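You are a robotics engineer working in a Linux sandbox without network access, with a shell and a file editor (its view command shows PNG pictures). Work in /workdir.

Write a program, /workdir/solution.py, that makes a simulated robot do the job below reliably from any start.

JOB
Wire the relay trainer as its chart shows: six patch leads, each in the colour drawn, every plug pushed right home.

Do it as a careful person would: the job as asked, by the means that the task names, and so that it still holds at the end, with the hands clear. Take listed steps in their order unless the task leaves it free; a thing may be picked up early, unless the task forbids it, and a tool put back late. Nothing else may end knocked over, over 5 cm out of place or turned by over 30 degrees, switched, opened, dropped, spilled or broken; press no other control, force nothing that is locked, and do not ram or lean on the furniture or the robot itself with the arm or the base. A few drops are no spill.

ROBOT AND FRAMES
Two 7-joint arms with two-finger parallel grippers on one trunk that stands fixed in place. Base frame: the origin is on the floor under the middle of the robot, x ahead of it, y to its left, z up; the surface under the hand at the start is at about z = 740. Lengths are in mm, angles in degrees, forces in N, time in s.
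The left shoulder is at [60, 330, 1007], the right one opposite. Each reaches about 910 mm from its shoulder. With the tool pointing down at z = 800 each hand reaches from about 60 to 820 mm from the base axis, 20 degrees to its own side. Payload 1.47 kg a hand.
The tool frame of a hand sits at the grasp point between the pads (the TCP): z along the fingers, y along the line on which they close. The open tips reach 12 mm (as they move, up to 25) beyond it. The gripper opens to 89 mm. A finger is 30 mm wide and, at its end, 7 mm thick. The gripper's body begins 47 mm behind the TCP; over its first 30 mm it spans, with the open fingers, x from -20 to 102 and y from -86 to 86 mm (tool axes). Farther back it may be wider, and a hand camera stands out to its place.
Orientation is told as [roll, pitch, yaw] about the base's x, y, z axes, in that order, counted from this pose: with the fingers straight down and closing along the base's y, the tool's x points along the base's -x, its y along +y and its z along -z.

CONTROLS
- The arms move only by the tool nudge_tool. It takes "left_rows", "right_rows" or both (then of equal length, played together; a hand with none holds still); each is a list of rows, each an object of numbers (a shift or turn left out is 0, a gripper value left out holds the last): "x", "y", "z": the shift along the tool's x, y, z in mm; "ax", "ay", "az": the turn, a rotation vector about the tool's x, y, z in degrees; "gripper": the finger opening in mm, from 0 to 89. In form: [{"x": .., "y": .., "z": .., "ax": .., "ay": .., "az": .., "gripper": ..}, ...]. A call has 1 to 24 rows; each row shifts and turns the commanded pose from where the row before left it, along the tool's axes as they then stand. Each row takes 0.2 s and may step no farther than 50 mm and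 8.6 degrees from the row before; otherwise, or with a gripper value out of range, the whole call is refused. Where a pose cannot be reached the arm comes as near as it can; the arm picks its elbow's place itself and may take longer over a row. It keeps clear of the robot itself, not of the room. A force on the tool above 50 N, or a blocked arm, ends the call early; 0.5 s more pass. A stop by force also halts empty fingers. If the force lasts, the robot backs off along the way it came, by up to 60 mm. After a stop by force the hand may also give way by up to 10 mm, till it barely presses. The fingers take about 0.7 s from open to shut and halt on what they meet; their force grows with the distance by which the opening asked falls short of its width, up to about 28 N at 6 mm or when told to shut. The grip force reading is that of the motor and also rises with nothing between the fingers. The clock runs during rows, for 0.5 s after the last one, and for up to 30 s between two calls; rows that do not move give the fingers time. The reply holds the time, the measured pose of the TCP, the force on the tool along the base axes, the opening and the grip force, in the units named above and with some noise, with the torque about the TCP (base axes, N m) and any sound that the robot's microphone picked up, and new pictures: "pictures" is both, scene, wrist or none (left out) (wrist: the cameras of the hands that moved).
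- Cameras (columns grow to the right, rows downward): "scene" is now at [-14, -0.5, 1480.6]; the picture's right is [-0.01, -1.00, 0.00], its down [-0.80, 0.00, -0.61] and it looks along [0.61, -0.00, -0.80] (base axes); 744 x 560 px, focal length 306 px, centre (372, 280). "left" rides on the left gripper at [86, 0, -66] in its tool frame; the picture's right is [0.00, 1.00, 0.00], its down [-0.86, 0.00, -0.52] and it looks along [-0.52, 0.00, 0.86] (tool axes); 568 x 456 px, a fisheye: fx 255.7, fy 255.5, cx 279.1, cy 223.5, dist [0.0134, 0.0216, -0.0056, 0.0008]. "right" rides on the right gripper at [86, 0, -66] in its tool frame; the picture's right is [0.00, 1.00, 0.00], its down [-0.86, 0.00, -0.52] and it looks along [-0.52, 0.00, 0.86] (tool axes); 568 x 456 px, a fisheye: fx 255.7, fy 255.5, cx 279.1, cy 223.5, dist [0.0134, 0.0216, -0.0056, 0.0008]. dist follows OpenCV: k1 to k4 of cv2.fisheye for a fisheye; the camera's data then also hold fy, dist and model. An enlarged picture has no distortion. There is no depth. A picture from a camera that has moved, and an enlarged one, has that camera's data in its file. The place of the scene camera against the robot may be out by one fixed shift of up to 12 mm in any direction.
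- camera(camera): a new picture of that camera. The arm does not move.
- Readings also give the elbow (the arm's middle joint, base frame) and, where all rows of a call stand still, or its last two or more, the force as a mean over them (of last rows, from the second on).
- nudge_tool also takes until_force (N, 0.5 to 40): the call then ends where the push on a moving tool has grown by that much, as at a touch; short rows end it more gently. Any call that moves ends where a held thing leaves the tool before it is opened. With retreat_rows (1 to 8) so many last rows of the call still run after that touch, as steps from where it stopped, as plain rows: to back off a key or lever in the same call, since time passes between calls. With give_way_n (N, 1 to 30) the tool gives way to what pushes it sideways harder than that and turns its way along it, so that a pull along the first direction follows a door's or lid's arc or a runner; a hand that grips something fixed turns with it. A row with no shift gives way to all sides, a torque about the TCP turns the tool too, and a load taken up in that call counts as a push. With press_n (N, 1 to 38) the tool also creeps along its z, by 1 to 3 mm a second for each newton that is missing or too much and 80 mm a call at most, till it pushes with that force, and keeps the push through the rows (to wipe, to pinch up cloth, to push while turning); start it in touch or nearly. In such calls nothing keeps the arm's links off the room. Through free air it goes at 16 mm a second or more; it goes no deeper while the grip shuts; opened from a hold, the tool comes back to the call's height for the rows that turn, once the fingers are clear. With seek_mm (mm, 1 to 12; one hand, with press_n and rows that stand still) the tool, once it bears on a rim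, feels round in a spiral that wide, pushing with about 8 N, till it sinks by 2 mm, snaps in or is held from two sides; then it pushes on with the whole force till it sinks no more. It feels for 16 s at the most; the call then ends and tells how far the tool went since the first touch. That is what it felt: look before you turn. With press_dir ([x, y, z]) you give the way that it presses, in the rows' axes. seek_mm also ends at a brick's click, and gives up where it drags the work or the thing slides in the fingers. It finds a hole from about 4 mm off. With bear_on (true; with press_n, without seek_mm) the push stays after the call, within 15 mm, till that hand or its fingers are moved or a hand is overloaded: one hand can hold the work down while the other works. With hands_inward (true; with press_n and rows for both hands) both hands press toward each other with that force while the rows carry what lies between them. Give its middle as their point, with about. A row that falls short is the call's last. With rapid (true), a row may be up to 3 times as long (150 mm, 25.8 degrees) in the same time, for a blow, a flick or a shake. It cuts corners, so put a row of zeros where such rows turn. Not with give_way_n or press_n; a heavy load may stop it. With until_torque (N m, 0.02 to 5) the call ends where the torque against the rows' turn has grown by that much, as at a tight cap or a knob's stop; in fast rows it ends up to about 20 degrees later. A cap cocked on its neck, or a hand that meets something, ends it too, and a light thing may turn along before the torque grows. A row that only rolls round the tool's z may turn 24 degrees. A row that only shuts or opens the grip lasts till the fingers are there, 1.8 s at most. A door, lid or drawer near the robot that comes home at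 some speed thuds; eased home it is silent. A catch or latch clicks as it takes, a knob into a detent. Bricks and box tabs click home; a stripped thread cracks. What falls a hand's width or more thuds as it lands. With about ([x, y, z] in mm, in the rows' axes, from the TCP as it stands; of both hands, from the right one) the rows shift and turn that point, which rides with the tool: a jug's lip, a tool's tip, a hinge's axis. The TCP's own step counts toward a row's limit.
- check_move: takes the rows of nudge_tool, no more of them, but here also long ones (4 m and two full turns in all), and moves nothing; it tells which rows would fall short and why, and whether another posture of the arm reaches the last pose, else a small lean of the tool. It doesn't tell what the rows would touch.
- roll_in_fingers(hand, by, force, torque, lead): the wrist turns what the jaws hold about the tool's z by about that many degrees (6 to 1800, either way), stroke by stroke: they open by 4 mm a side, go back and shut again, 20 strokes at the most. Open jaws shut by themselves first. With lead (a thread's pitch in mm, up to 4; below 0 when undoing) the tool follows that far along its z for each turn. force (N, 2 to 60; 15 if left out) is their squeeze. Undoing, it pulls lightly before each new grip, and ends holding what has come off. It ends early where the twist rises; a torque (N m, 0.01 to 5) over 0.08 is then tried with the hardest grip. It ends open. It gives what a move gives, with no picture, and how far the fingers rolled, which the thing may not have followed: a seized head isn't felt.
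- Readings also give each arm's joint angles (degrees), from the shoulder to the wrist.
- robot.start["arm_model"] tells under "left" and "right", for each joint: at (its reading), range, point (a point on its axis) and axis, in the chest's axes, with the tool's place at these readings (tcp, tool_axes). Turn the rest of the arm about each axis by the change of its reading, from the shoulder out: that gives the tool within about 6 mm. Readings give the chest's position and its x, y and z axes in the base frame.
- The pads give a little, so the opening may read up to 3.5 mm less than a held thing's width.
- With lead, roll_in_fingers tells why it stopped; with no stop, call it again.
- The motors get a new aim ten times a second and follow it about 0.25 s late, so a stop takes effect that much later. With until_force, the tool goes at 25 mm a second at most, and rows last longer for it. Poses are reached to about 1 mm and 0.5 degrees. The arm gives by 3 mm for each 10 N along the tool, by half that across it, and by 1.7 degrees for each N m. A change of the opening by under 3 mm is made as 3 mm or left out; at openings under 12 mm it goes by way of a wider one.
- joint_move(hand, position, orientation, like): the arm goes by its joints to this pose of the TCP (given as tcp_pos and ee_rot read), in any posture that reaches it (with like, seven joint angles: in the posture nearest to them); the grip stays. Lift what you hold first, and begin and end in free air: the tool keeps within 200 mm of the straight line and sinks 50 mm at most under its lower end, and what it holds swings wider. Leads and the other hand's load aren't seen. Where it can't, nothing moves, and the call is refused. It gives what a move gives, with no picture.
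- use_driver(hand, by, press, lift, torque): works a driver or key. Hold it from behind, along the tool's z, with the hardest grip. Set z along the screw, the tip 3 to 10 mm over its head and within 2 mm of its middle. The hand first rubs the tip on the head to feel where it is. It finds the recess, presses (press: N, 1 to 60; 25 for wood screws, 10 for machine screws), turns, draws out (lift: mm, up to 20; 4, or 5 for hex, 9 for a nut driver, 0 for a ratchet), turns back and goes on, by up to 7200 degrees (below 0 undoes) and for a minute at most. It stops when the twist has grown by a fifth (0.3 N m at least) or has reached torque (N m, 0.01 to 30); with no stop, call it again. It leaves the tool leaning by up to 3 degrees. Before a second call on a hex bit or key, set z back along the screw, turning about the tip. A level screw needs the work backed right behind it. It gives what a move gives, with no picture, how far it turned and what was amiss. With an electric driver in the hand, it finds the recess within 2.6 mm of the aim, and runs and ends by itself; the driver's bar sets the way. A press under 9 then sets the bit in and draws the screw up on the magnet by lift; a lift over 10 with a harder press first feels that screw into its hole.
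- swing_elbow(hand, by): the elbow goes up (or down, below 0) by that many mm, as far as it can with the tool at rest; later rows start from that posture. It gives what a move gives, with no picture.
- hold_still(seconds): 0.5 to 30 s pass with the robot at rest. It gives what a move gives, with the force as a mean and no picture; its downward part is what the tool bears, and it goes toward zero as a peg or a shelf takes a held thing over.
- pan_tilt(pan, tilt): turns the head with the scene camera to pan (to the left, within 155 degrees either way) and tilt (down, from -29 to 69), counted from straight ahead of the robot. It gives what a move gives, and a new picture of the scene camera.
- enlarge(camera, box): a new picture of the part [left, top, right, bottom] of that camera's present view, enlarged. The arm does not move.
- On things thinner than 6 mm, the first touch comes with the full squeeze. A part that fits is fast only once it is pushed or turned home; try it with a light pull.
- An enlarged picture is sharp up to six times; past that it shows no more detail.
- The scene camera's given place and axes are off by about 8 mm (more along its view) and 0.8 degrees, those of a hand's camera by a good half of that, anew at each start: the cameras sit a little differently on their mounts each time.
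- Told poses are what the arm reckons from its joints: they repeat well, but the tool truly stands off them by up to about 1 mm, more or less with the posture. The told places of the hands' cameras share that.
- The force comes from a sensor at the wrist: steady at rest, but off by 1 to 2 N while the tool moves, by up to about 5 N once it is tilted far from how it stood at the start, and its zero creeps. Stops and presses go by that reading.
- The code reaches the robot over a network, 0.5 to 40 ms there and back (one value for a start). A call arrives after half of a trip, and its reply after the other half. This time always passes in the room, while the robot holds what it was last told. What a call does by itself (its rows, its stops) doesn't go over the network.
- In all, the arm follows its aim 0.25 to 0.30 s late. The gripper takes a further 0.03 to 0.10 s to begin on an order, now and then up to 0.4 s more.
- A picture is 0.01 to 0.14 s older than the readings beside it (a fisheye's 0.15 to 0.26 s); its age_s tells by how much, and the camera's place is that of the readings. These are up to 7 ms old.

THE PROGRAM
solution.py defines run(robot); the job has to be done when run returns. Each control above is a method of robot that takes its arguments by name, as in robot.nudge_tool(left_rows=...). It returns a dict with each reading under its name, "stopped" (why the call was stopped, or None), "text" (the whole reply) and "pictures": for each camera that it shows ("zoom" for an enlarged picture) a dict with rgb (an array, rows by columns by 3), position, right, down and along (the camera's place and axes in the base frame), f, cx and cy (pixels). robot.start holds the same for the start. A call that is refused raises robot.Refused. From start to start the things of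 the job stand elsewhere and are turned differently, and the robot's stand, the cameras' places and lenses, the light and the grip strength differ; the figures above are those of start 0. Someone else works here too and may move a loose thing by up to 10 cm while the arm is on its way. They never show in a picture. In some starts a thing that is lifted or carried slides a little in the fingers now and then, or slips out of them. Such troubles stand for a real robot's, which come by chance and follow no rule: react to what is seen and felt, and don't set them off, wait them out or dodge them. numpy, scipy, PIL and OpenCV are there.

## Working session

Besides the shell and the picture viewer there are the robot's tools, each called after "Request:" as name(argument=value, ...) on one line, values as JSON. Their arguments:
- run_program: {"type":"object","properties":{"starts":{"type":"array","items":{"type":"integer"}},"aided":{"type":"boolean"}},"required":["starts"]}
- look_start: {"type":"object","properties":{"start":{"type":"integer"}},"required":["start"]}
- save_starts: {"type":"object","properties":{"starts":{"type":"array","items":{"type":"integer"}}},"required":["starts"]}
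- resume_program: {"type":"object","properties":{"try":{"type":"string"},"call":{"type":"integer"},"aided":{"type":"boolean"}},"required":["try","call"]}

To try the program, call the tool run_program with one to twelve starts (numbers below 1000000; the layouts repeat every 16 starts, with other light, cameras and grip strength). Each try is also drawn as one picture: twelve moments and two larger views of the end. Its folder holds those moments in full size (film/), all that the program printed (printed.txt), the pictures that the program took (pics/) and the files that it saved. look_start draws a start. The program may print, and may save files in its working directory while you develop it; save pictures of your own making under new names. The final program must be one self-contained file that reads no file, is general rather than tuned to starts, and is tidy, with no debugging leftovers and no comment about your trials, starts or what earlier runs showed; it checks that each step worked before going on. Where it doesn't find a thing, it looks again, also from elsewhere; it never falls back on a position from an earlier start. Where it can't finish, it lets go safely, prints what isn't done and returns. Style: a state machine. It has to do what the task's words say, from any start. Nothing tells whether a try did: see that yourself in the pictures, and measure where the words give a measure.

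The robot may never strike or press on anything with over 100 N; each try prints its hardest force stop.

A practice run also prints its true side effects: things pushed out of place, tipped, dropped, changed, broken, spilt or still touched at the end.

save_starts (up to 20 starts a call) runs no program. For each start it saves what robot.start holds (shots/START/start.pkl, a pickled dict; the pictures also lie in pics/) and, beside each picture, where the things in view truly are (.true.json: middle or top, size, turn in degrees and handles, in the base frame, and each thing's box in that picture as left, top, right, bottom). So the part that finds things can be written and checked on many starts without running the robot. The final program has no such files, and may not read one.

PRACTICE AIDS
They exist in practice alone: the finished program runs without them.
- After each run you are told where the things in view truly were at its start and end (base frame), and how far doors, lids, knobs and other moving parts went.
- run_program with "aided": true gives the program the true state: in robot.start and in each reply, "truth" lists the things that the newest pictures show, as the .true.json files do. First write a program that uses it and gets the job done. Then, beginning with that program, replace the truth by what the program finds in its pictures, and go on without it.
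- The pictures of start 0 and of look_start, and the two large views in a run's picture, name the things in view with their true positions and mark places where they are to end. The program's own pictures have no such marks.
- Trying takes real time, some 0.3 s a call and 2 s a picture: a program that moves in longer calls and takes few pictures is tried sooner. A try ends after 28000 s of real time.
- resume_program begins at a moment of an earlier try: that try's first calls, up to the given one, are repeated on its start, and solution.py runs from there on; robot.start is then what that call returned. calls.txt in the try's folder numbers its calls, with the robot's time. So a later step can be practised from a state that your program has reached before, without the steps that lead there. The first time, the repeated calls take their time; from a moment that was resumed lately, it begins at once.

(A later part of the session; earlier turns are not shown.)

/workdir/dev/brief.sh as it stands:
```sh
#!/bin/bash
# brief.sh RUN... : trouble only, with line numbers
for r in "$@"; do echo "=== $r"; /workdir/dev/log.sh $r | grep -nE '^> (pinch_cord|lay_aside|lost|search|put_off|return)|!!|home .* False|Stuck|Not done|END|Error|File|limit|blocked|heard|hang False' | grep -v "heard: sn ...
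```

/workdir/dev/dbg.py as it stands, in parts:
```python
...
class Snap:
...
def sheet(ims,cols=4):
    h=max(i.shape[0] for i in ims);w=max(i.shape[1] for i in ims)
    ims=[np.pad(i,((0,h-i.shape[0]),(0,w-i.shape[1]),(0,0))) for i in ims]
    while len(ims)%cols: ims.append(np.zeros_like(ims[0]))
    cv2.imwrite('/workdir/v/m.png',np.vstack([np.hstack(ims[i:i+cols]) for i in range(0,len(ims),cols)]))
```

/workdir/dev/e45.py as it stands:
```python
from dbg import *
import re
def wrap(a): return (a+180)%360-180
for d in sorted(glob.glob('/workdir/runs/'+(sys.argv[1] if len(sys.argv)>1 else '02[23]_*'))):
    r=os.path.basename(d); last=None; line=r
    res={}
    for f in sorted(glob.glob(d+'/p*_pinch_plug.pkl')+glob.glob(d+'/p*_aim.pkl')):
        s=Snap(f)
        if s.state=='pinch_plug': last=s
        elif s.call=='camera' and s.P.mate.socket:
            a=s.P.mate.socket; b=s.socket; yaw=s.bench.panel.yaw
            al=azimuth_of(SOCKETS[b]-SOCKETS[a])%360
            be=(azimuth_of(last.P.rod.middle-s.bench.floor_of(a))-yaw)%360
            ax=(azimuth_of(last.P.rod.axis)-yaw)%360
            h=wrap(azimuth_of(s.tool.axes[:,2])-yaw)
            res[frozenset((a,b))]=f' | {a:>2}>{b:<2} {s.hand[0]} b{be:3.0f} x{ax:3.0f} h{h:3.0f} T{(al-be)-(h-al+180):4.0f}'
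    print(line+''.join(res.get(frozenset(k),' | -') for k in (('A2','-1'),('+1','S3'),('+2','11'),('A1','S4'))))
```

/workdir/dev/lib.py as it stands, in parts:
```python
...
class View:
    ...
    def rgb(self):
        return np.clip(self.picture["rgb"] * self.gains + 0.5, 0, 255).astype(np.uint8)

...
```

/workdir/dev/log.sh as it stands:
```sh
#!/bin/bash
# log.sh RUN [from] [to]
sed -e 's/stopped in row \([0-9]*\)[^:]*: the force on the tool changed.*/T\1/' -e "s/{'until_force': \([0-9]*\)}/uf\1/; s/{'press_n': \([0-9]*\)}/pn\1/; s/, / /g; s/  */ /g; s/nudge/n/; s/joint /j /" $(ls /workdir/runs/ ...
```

```bash
cd /workdir/dev; ./brief.sh 024_start72 024_start74; ./log.sh 024_start74 | grep -nE "target|err|standing|50\.|force" | cut -c1-220; ./log.sh 024_start72 | grep -nE "target|err" | sed 's/.*target/target/'
```

```text
=== 024_start72
213: !! setback 0 a yellow plug does not lie still
425: !! setback 0 the plug or the trainer does not keep its place
586: #537 n l t952 [438.6 105.0 906.0] F[0.2 -1.0 -0.3] w24.0 ['heard: pop'] 
590: #538 j l t954 [409.1 352.7 953.5] F[0.3 -0.5 0.0] w24.0 [-10 -48 9 173 44 19 -35] 0 ['heard: thud'] 
592: !! setback 0 the wired trainer cannot be made out
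594: !! setback 1 the wired trainer cannot be made out
596: !! setback 2 the wired trainer cannot be made out
598: !! setback 3 the wired trainer cannot be made out
600: !! setback 4 the wired trainer cannot be made out
602: !! setback 5 the wired trainer cannot be made out
604: !! setback 6 the wired trainer cannot be made out
606: !! setback 7 the wired trainer cannot be made out
607:Stuck: the wired trainer cannot be made out.
609:END calls 562 sim 966.2 real 1930
=== 024_start74
241: #235 n l t404 [584.3 -48.5 809.5] F[-0.2 -0.5 -3.6] w12.9 d15.2 pn15 stopped in row 7 (left hand): the force on the
577: #527 j l t938 [380.1 598.9 999.1] F[0.9 -0.2 -0.1] w24.0 [-35 -11 -4 123 -1 68 -39] 5 ['heard: thud'] 
578: !! setback 0 the wired trainer cannot be made out
580: !! setback 1 the wired trainer cannot be made out
582: !! setback 2 the wired trainer cannot be made out
584: !! setback 3 the wired trainer cannot be made out
586: !! setback 4 the wired trainer cannot be made out
588: !! setback 5 the wired trainer cannot be made out
590: !! setback 6 the wired trainer cannot be made out
592: !! setback 7 the wired trainer cannot be made out
593:Stuck: the wired trainer cannot be made out.
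595:END calls 550 sim 948.3 real 1957
18: err [[-5.17 0.26 3.28 -0.68 0.0 -0.33] [-1.43 1.85 2.53 -0.23 -0.02 0.11]] [617.8 -50.6 785.9] -4.459889252195836
46: #64 joint_move REFUSED it found no way there; nothing moved [550.5 13.6 860.6] [ 43.9 39.6 2.9 131.1 28. -62.5 -6.4]
47: #65 n r t104 [550.3 13.8 861.3] F[0.2 1.2 0.2] w12.9 
50: held [-32.2 0.4 34.9] [-0.946 -0.002 0.324] now mid[571.1 21.1 848.5] az-167 el-89 target [611.9 -5.6 785.1]
87: #102 j l t163 [491.2 94.3 850.8] F[0.5 -0.2 -0.7] w12.9 [-10 7 37 150 -3 -9 15] 0 
91: held [-29.7 0. 31.9] [-0.941 0.0 0.339] now mid[590.6 59.8 850.9] az-174 el-90 target [620.9 98.7 785.1]
142: held [-32. 0.6 35.2] [-0.944 0.003 0.329] now mid[568.3 -71.5 848.1] az-171 el-89 target [ 603.9 -105.6 785.1]
184: held [-31.1 -0.1 32.5] [-0.94 0.001 0.341] now mid[588.9 12.9 873.9] az-177 el-90 target [618.3 55.1 785.1]
234: held [-27.1 -0.3 34. ] [-0.948 0.003 0.32] now mid[562.2 -84. 852.9] az148 el-89 target [609.1 -60.6 785.1]
240: #234 n l t403 [587.4 -50.1 817.6] F[-1.1 0.5 8.7] w12.9 d7.7 pn9 
241: #235 n l t404 [584.3 -48.5 809.5] F[-0.2 -0.5 -3.6] w12.9 d15.2 pn15 stopped in row 7 (left hand): the force on the tool passed its limit at 50 N (th
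268: measure_lying_plug mid[ 389.2 -122.6 750.2] az165 el-18 share 0.88
278: held [-32.6 0. 30.7] [-0.954 0.001 0.299] now mid[518.1 -40.6 849. ] az179 el-88 target [550.7 0.9 785.1]
313: #300 n r t522 [642.1 -350.1 1182.4] F[0.0 0.6 -0.3] w12.9 
327: held [-33.2 0.3 35.4] [-0.946 -0.001 0.325] now mid[ 560.6 -159.7 846.5] az-179 el-89 target [ 597.2 -201.7 785.1]
367: held [-33.5 0.1 32.7] [-0.945 -0.003 0.326] now mid[ 506.4 -184.8 847.2] az178 el-89 target [ 540.2 -144.7 785.1]
415: #385 joint_move REFUSED it found no way there; nothing moved [498. 60.6 860.6] [ 48.5 36.7 6. 140.3 50.5 -70.7 -5. ]
419: held [-25.5 0.1 33.3] [-0.944 0.001 0.331] now mid[520.7 58.5 855.7] az-147 el-89 target [559.7 103.5 785.1]
429: #398 n l t702 [550.2 106.0 838.8] F[0.2 -0.8 -0.1] w23.7 
430: #399 n l t703 [550.8 105.0 847.2] F[0.3 -0.8 -0.2] w23.7 
431: #400 n l t704 [550.8 105.0 847.2] F[0.4 -1.0 -0.2] w5.7 
435: #404 n l t711 [550.6 105.5 835.1] F[-1.0 -0.7 37.3] w6.0 pn38 
436: #405 n l t713 [550.1 105.4 835.0] F[-0.6 -0.5 17.3] w6.0 pn16 
437: #406 n l t715 [550.2 105.4 835.1] F[1.5 -1.1 3.1] w6.0 pn2 
461: held [-28. -0.1 31.5] [-0.935 0.003 0.355] now mid[521.7 -15.4 864.7] az-14 el-89 target [547.8 -56.1 785.1]
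512: held [-32.1 0.1 35.3] [-0.943 -0.002 0.332] now mid[ 512.2 -149.5 859.7] az153 el-89 target [ 535.9 -196.8 785.1]
553: held [-29.2 -0. 33.3] [-0.94 -0.001 0.342] now mid[528. 20.4 875.9] az-123 el-90 target [556.6 59.8 785.1]
20: err [[0.4 -0.77 -5.97 0.22 -0.28 -0.01] [0.93 0.4 0.76 -0.19 0.23 0.27]] [606.1 12.6 786.5] -0.8837350273042262
target [600.1 162.5 785.7]
target [598.5 58.8 785.7]
target [596.2 -42.4 785.7]
target [600.1 118.7 785.7]
target [597.5 2.6 785.7]
target [536.2 60.3 785.7]
target [ 595.4 -137.6 785.7]
target [535.6 -84.9 785.7]
target [535.6 -84.9 785.7]
target [535.9 2.8 785.7]
target [538.6 164.1 785.7]
target [ 533.8 -137.7 785.7]
target [536.9 120.3 785.7]
```

View /workdir/runs/024_start74/film.png

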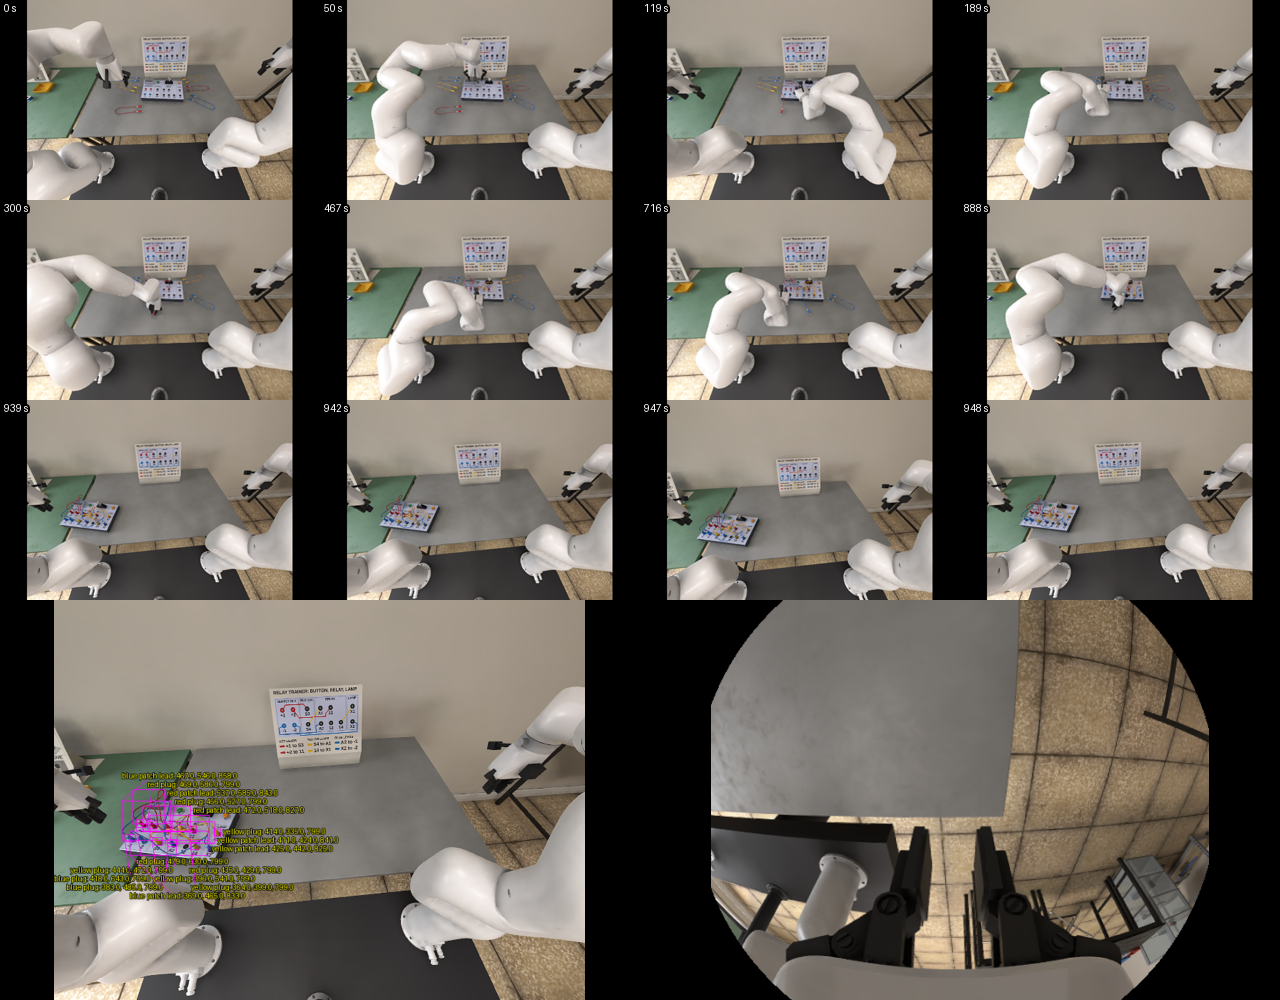

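```bash
cd /workdir/dev; W=200 ./log.sh 024_start74 545 580; W=200 ./log.sh 024_start72 555 592; ls ../runs/024_start74/*aim.pkl | tail -2; ls ../runs/024_start72/*aim.pkl | tail -2; python3 e45.py '024_*'; ls ../runs/024_start72/film ../runs/024_start74/film
```

```text
 #500 n l t891 [431.9 17.6 768.7] F[0.3 -0.3 0.5] w12.9 
 #501 n l t893 [431.9 18.8 839.1] F[0.3 -0.3 0.1] w12.9 
> carry 
 #502 j l t895 [469.5 19.4 887.2] F[1.5 -0.1 -1.3] w12.9 [27 3 12 139 49 10 -40] 5 
 #503 j l t897 [427.7 19.5 915.8] F[1.4 -0.9 -0.6] w12.9 [52 4 11 143 82 -30 -42] 2 
 #504 j l t898 [506.8 20.1 885.1] F[0.4 -0.7 -0.1] w12.9 [55 37 5 128 66 -66 -16] 0 
> aim 
 measure_held_plug mid[-1.4 0. 23.2] az-180 el20 share 0.90
 held [-29.2 -0. 33.3] [-0.94 -0.001 0.342] now mid[528. 20.4 875.9] az-123 el-90 target [556.6 59.8 785.1]
> start_plug 
 #509 n l t906 [520.3 59.7 831.5] F[0.5 -0.6 -0.1] w12.9 d-7.6 
 #510 n l t908 [520.1 60.0 826.4] F[0.5 -0.7 0.5] w12.9 d-2.6 uf3 T5
 #511 n l t909 [534.0 59.2 830.6] F[0.4 -0.4 -0.2] w12.9 d-3.7 
 #512 n l t911 [533.9 59.6 821.9] F[0.7 -0.2 -0.3] w12.9 d5.2 uf3 T6
 #513 n l t913 [533.5 59.8 815.3] F[-2.4 1.0 7.9] w12.9 d11.8 pn9 
> seat_plug 
 #514 n l t914 [533.4 59.8 815.3] F[0.4 -0.4 0.2] w23.7 
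 #515 n l t916 [545.6 59.4 842.9] F[0.4 -0.3 0.0] w23.7 
 #516 n l t917 [546.6 59.3 846.2] F[0.2 0.3 -2.1] w23.7 
 #517 n l t918 [546.9 58.7 847.6] F[0.6 -0.8 0.3] w5.7 
 #518 n l t920 [547.5 58.6 846.4] F[-0.2 0.2 11.8] w5.7 pn12 
 #519 n l t922 [546.4 59.5 840.8] F[-1.5 1.3 20.2] w5.7 pn22 ['heard: snap'] 
 #520 n l t924 [546.0 59.7 836.2] F[-1.4 1.0 29.2] w6.0 pn30 
 #521 n l t925 [545.1 59.7 835.4] F[-0.3 0.3 38.6] w6.0 pn38 
 #522 n l t927 [545.0 59.7 835.4] F[0.2 -0.2 16.5] w6.0 pn16 
 #523 n l t929 [545.0 59.6 835.5] F[0.6 -0.6 3.0] w6.0 pn2 
 #524 n l t930 [544.4 60.1 833.9] F[0.2 -0.2 0.1] w24.0 
 #525 n l t933 [456.6 56.9 896.7] F[3.2 -4.4 -21.0] w24.9 
 home -2 True bias [0.1 0.3 0. ]
> choose 
> inspect 
 #526 j l t935 [416.4 328.3 936.5] F[2.1 -3.3 -22.3] w24.0 [-5 -42 10 172 43 15 -37] 1 
 #527 j l t938 [380.1 598.9 999.1] F[0.9 -0.2 -0.1] w24.0 [-35 -11 -4 123 -1 68 -39] 5 ['heard: thud'] 
 !! setback 0 the wired trainer cannot be made out
> inspect 
 !! setback 1 the wired trainer cannot be made out
 measure_lying_plug mid[407.3 73.1 748.7] az141 el-12 share 0.89
 #509 n l t906 [408.2 71.0 789.3] F[0.5 -0.7 0.5] w28.8 
 #510 n l t908 [412.8 68.7 769.5] F[0.3 -0.5 0.2] w28.8 uf3 
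 #511 n l t910 [412.8 68.7 769.6] F[0.2 -0.8 0.5] w12.8 
 #512 n l t911 [412.2 69.3 839.3] F[0.5 -0.6 0.1] w12.8 
> carry 
 #513 j l t913 [433.2 70.4 865.7] F[0.2 -0.7 -0.1] w12.8 [29 -1 2 141 36 30 -46] 1 
 #514 j l t914 [453.4 70.0 892.6] F[0.2 -1.0 0.1] w12.8 [35 -4 6 147 71 1 -56] 2 
 #515 j l t916 [474.7 70.1 920.3] F[0.0 -0.6 -0.1] w12.8 [50 8 6 135 94 -34 -56] 1 
 #516 j l t917 [495.4 70.3 897.9] F[0.1 -0.6 0.0] w12.8 [54 33 6 131 74 -68 -17] 0 
> aim 
 measure_held_plug mid[-3. 1.7 21.8] az-180 el21 share 0.84
 held [-30.4 1.6 32.5] [-0.931 -0.003 0.365] now mid[514.7 71.9 887.8] az16 el-89 target [536.9 120.3 785.7]
> start_plug 
 #521 n l t925 [502.8 117.0 833.3] F[0.3 -0.9 0.1] w12.8 d-7.9 
 #522 n l t927 [502.4 116.5 825.4] F[0.0 -0.7 0.8] w12.8 d0.3 uf3 T7
 #523 n l t928 [518.0 118.4 829.7] F[0.0 -0.6 0.1] w12.8 d-3.8 
 #524 n l t930 [517.8 118.6 820.3] F[0.5 -0.5 0.7] w12.8 d5.8 uf3 T6
 #525 n l t932 [517.4 118.7 814.0] F[-1.5 0.1 7.9] w12.8 d12.1 pn9 
> seat_plug 
 #526 n l t934 [517.4 118.7 813.9] F[0.1 -0.6 0.3] w23.6 
 #527 n l t935 [527.5 118.9 843.8] F[-0.2 -0.5 -0.4] w23.6 
 #528 n l t936 [527.3 118.1 846.6] F[-0.4 0.2 -1.9] w23.6 
 #529 n l t937 [527.4 118.2 848.0] F[-0.1 -0.5 0.5] w5.6 
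 #530 n l t939 [528.3 118.5 846.7] F[-0.1 0.3 10.8] w5.6 pn12 
 #531 n l t940 [526.8 119.1 841.3] F[-2.4 0.6 20.8] w6.0 pn22 ['heard: snap'] 
 #532 n l t942 [526.7 119.5 836.3] F[-3.0 0.8 29.6] w6.0 pn30 
 #533 n l t944 [525.9 119.4 835.4] F[-0.4 0.1 35.8] w6.0 pn38 
 #534 n l t946 [525.7 119.3 835.3] F[0.7 0.0 16.4] w6.0 pn16 
 #535 n l t948 [525.7 119.5 835.4] F[0.8 -1.7 2.9] w6.0 pn2 
 #536 n l t949 [525.5 120.0 834.1] F[0.2 -0.4 0.3] w24.0 
 #537 n l t952 [438.6 105.0 906.0] F[0.2 -1.0 -0.3] w24.0 ['heard: pop'] 
 home -2 True bias [0.1 0.3 0. ]
> choose 
> inspect 
 #538 j l t954 [409.1 352.7 953.5] F[0.3 -0.5 0.0] w24.0 [-10 -48 9 173 44 19 -35] 0 ['heard: thud'] 
 #539 j l t956 [380.1 600.7 1000.0] F[0.6 -0.6 0.3] w24.0 [-37 -11 -3 123 0 68 -40] 3 
 !! setback 0 the wired trainer cannot be made out
../runs/024_start74/p506_aim.pkl
../runs/024_start74/p508_aim.pkl
../runs/024_start72/p518_aim.pkl
../runs/024_start72/p520_aim.pkl
024_start64 | -1>A2 r b237 x230 h -0 T 123 | S3>+1 l b161 x175 h -0 T-161 | 11>+2 l b150 x181 h 10 T-160 | A1>S4 r b203 x181 h  0 T-108
024_start65 | -1>A2 r b232 x193 h -0 T 128 | +1>S3 r b219 x205 h  0 T 141 | 11>+2 l b134 x176 h 10 T-143 | A1>S4 r b197 x169 h -0 T-102
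024_start66 | -1>A2 r b227 x210 h  0 T 133 | S3>+1 l b152 x165 h  0 T-152 | 11>+2 r b150 x181 h 20 T-170 | A1>S4 l b189 x174 h  0 T -95
024_start67 | -1>A2 l b229 x201 h  0 T 131 | S3>+1 l b151 x166 h -0 T-151 | 11>+2 l b144 x179 h  0 T-144 | A1>S4 r b205 x177 h  0 T-110
024_start68 | -1>A2 r b218 x216 h -0 T 143 | S3>+1 l b143 x157 h -0 T-142 | 11>+2 r b144 x170 h 15 T-160 | A1>S4 r b167 x151 h  0 T -73
024_start69 | A2>-1 l b129 x162 h -0 T-129 | S3>+1 l b108 x134 h  0 T-108 | 11>+2 r b144 x166 h 20 T-164 | A1>S4 r b141 x176 h -0 T -46
024_start70 | -1>A2 r b219 x212 h -0 T 141 | +1>S3 l b200 x171 h-15 T 175 | 11>+2 r b150 x186 h 20 T-170 | A1>S4 l b165 x145 h  0 T -70
024_start71 | -1>A2 r b230 x196 h -0 T 130 | +1>S3 l b211 x176 h -0 T 149 | 11>+2 r b145 x179 h 25 T-170 | A1>S4 r b186 x156 h  0 T -92
024_start72 | A2>-1 l b125 x128 h  5 T-130 | +1>S3 l b219 x211 h -0 T 141 | 11>+2 r b150 x194 h 25 T-176 | A1>S4 l b206 x159 h -0 T-111
024_start73 | -1>A2 r b217 x215 h  0 T 143 | +1>S3 r b216 x209 h -0 T 144 | 11>+2 r b147 x165 h 20 T-167 | A1>S4 r b186 x166 h  0 T -92
024_start74 | -1>A2 l b235 x215 h -0 T 125 | S3>+1 l b152 x166 h -0 T-152 | 11>+2 l b154 x167 h  5 T-159 | A1>S4 l b199 x169 h -0 T-104
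024_start75 | A2>-1 l b129 x164 h  0 T-129 | S3>+1 l b108 x134 h -0 T-108 | 11>+2 r b144 x169 h 15 T-159 | A1>S4 l b167 x141 h -0 T -72
../runs/024_start72/film:
00_0s.png
01_51s.png
02_92s.png
03_192s.png
04_306s.png
05_480s.png
06_666s.png
07_825s.png
08_957s.png
09_962s.png
10_965s.png
11_966s.png

../runs/024_start74/film:
00_0s.png
01_50s.png
02_119s.png
03_189s.png
04_300s.png
05_467s.png
06_716s.png
07_888s.png
08_939s.png
09_942s.png
10_947s.png
11_948s.png
```

```bash
cd /workdir/dev; cat > e46.py <<'EOF'
from dbg import *
ims=[]
for d in sorted(glob.glob('/workdir/runs/'+sys.argv[1])):
    r=os.path.basename(d)
    s=[Snap(f) for f in sorted(glob.glob(d+'/p*_aim.pkl'))[-2:]][0]
    im=s.view.rgb[...,::-1].copy()
    cv2.putText(im,f'{r} {s.socket} {s.hand}',(3,14),0,.5,(0,255,0),1); ims.append(im[:400,44:524])
sheet(ims,4)
EOF
python3 e46.py '024_*'
```

```text
(no output)
```

View /workdir/v/m.png

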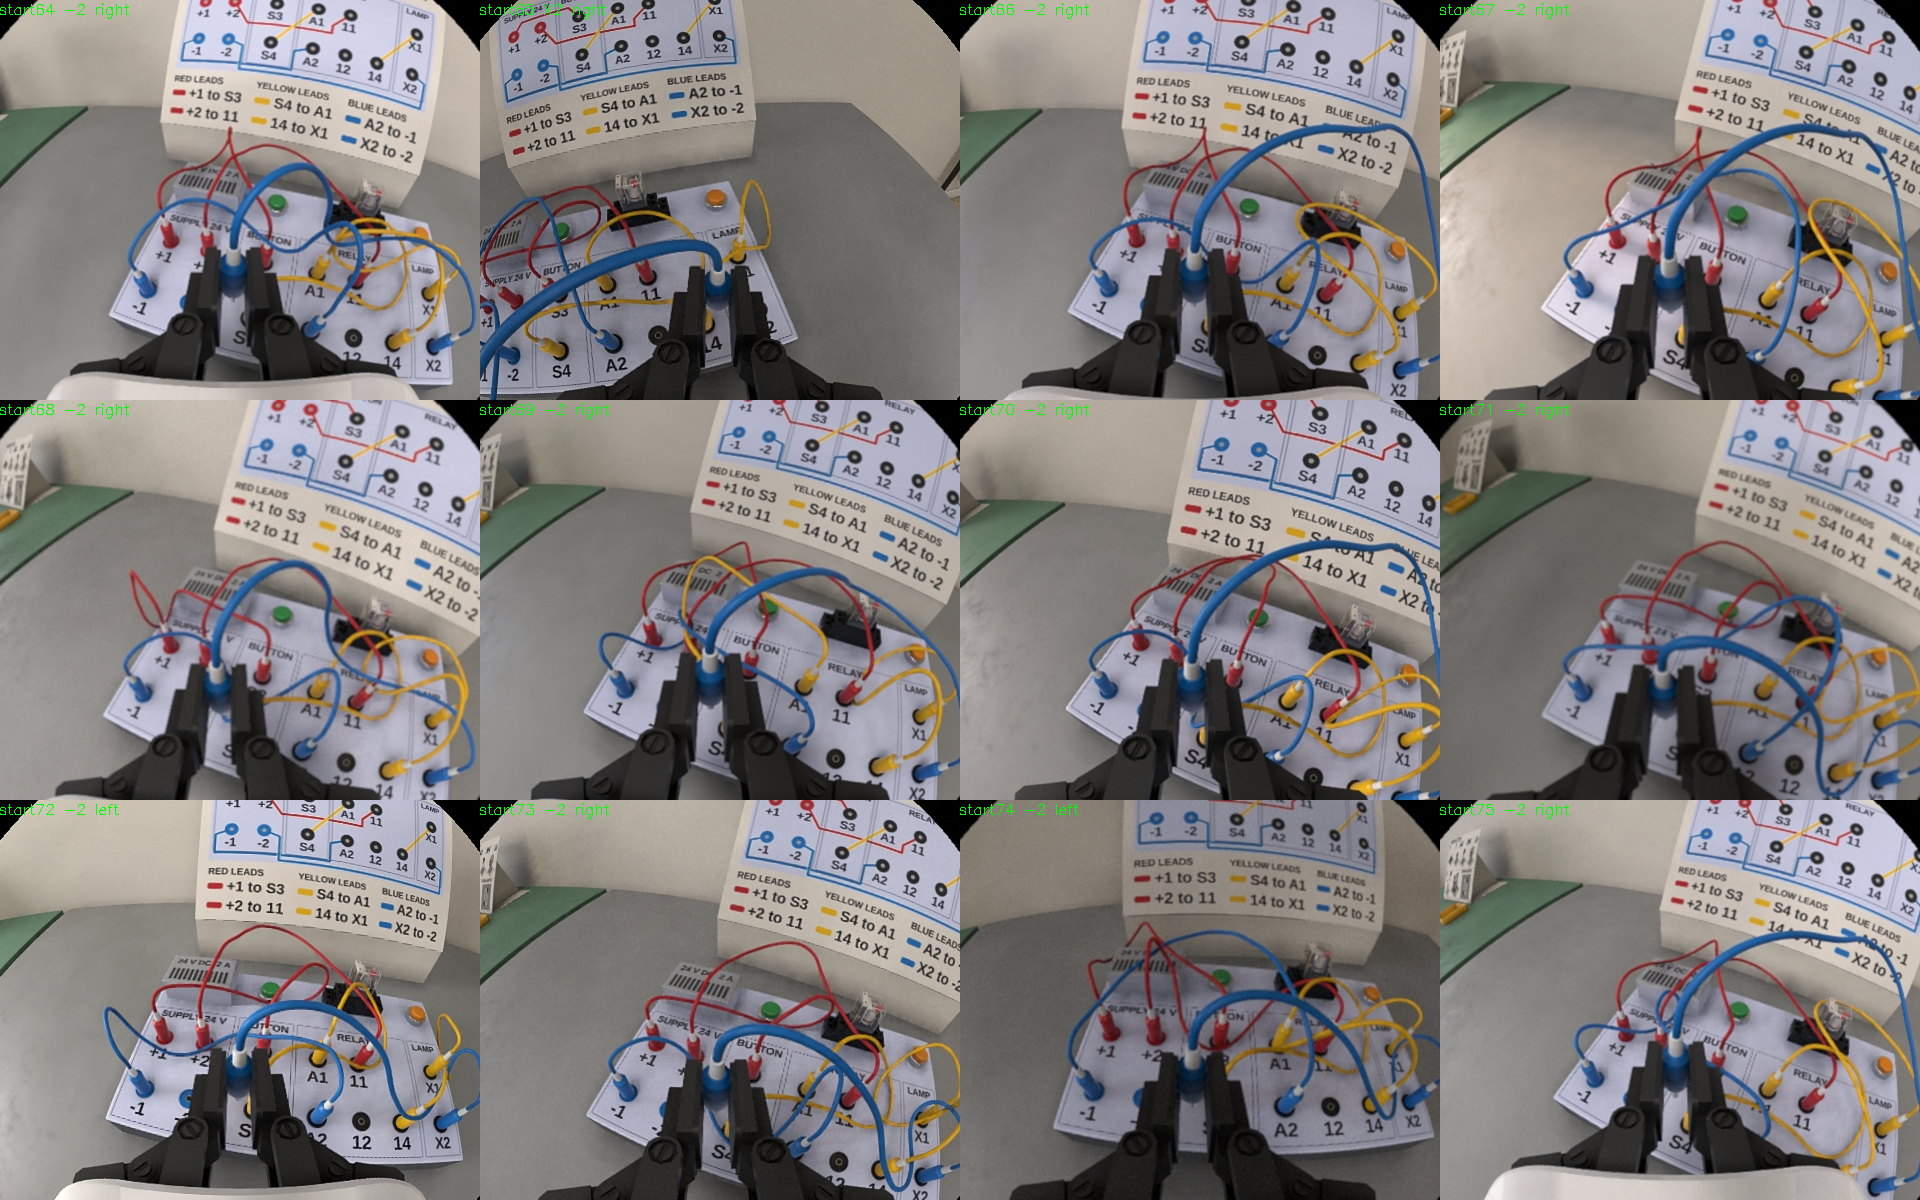

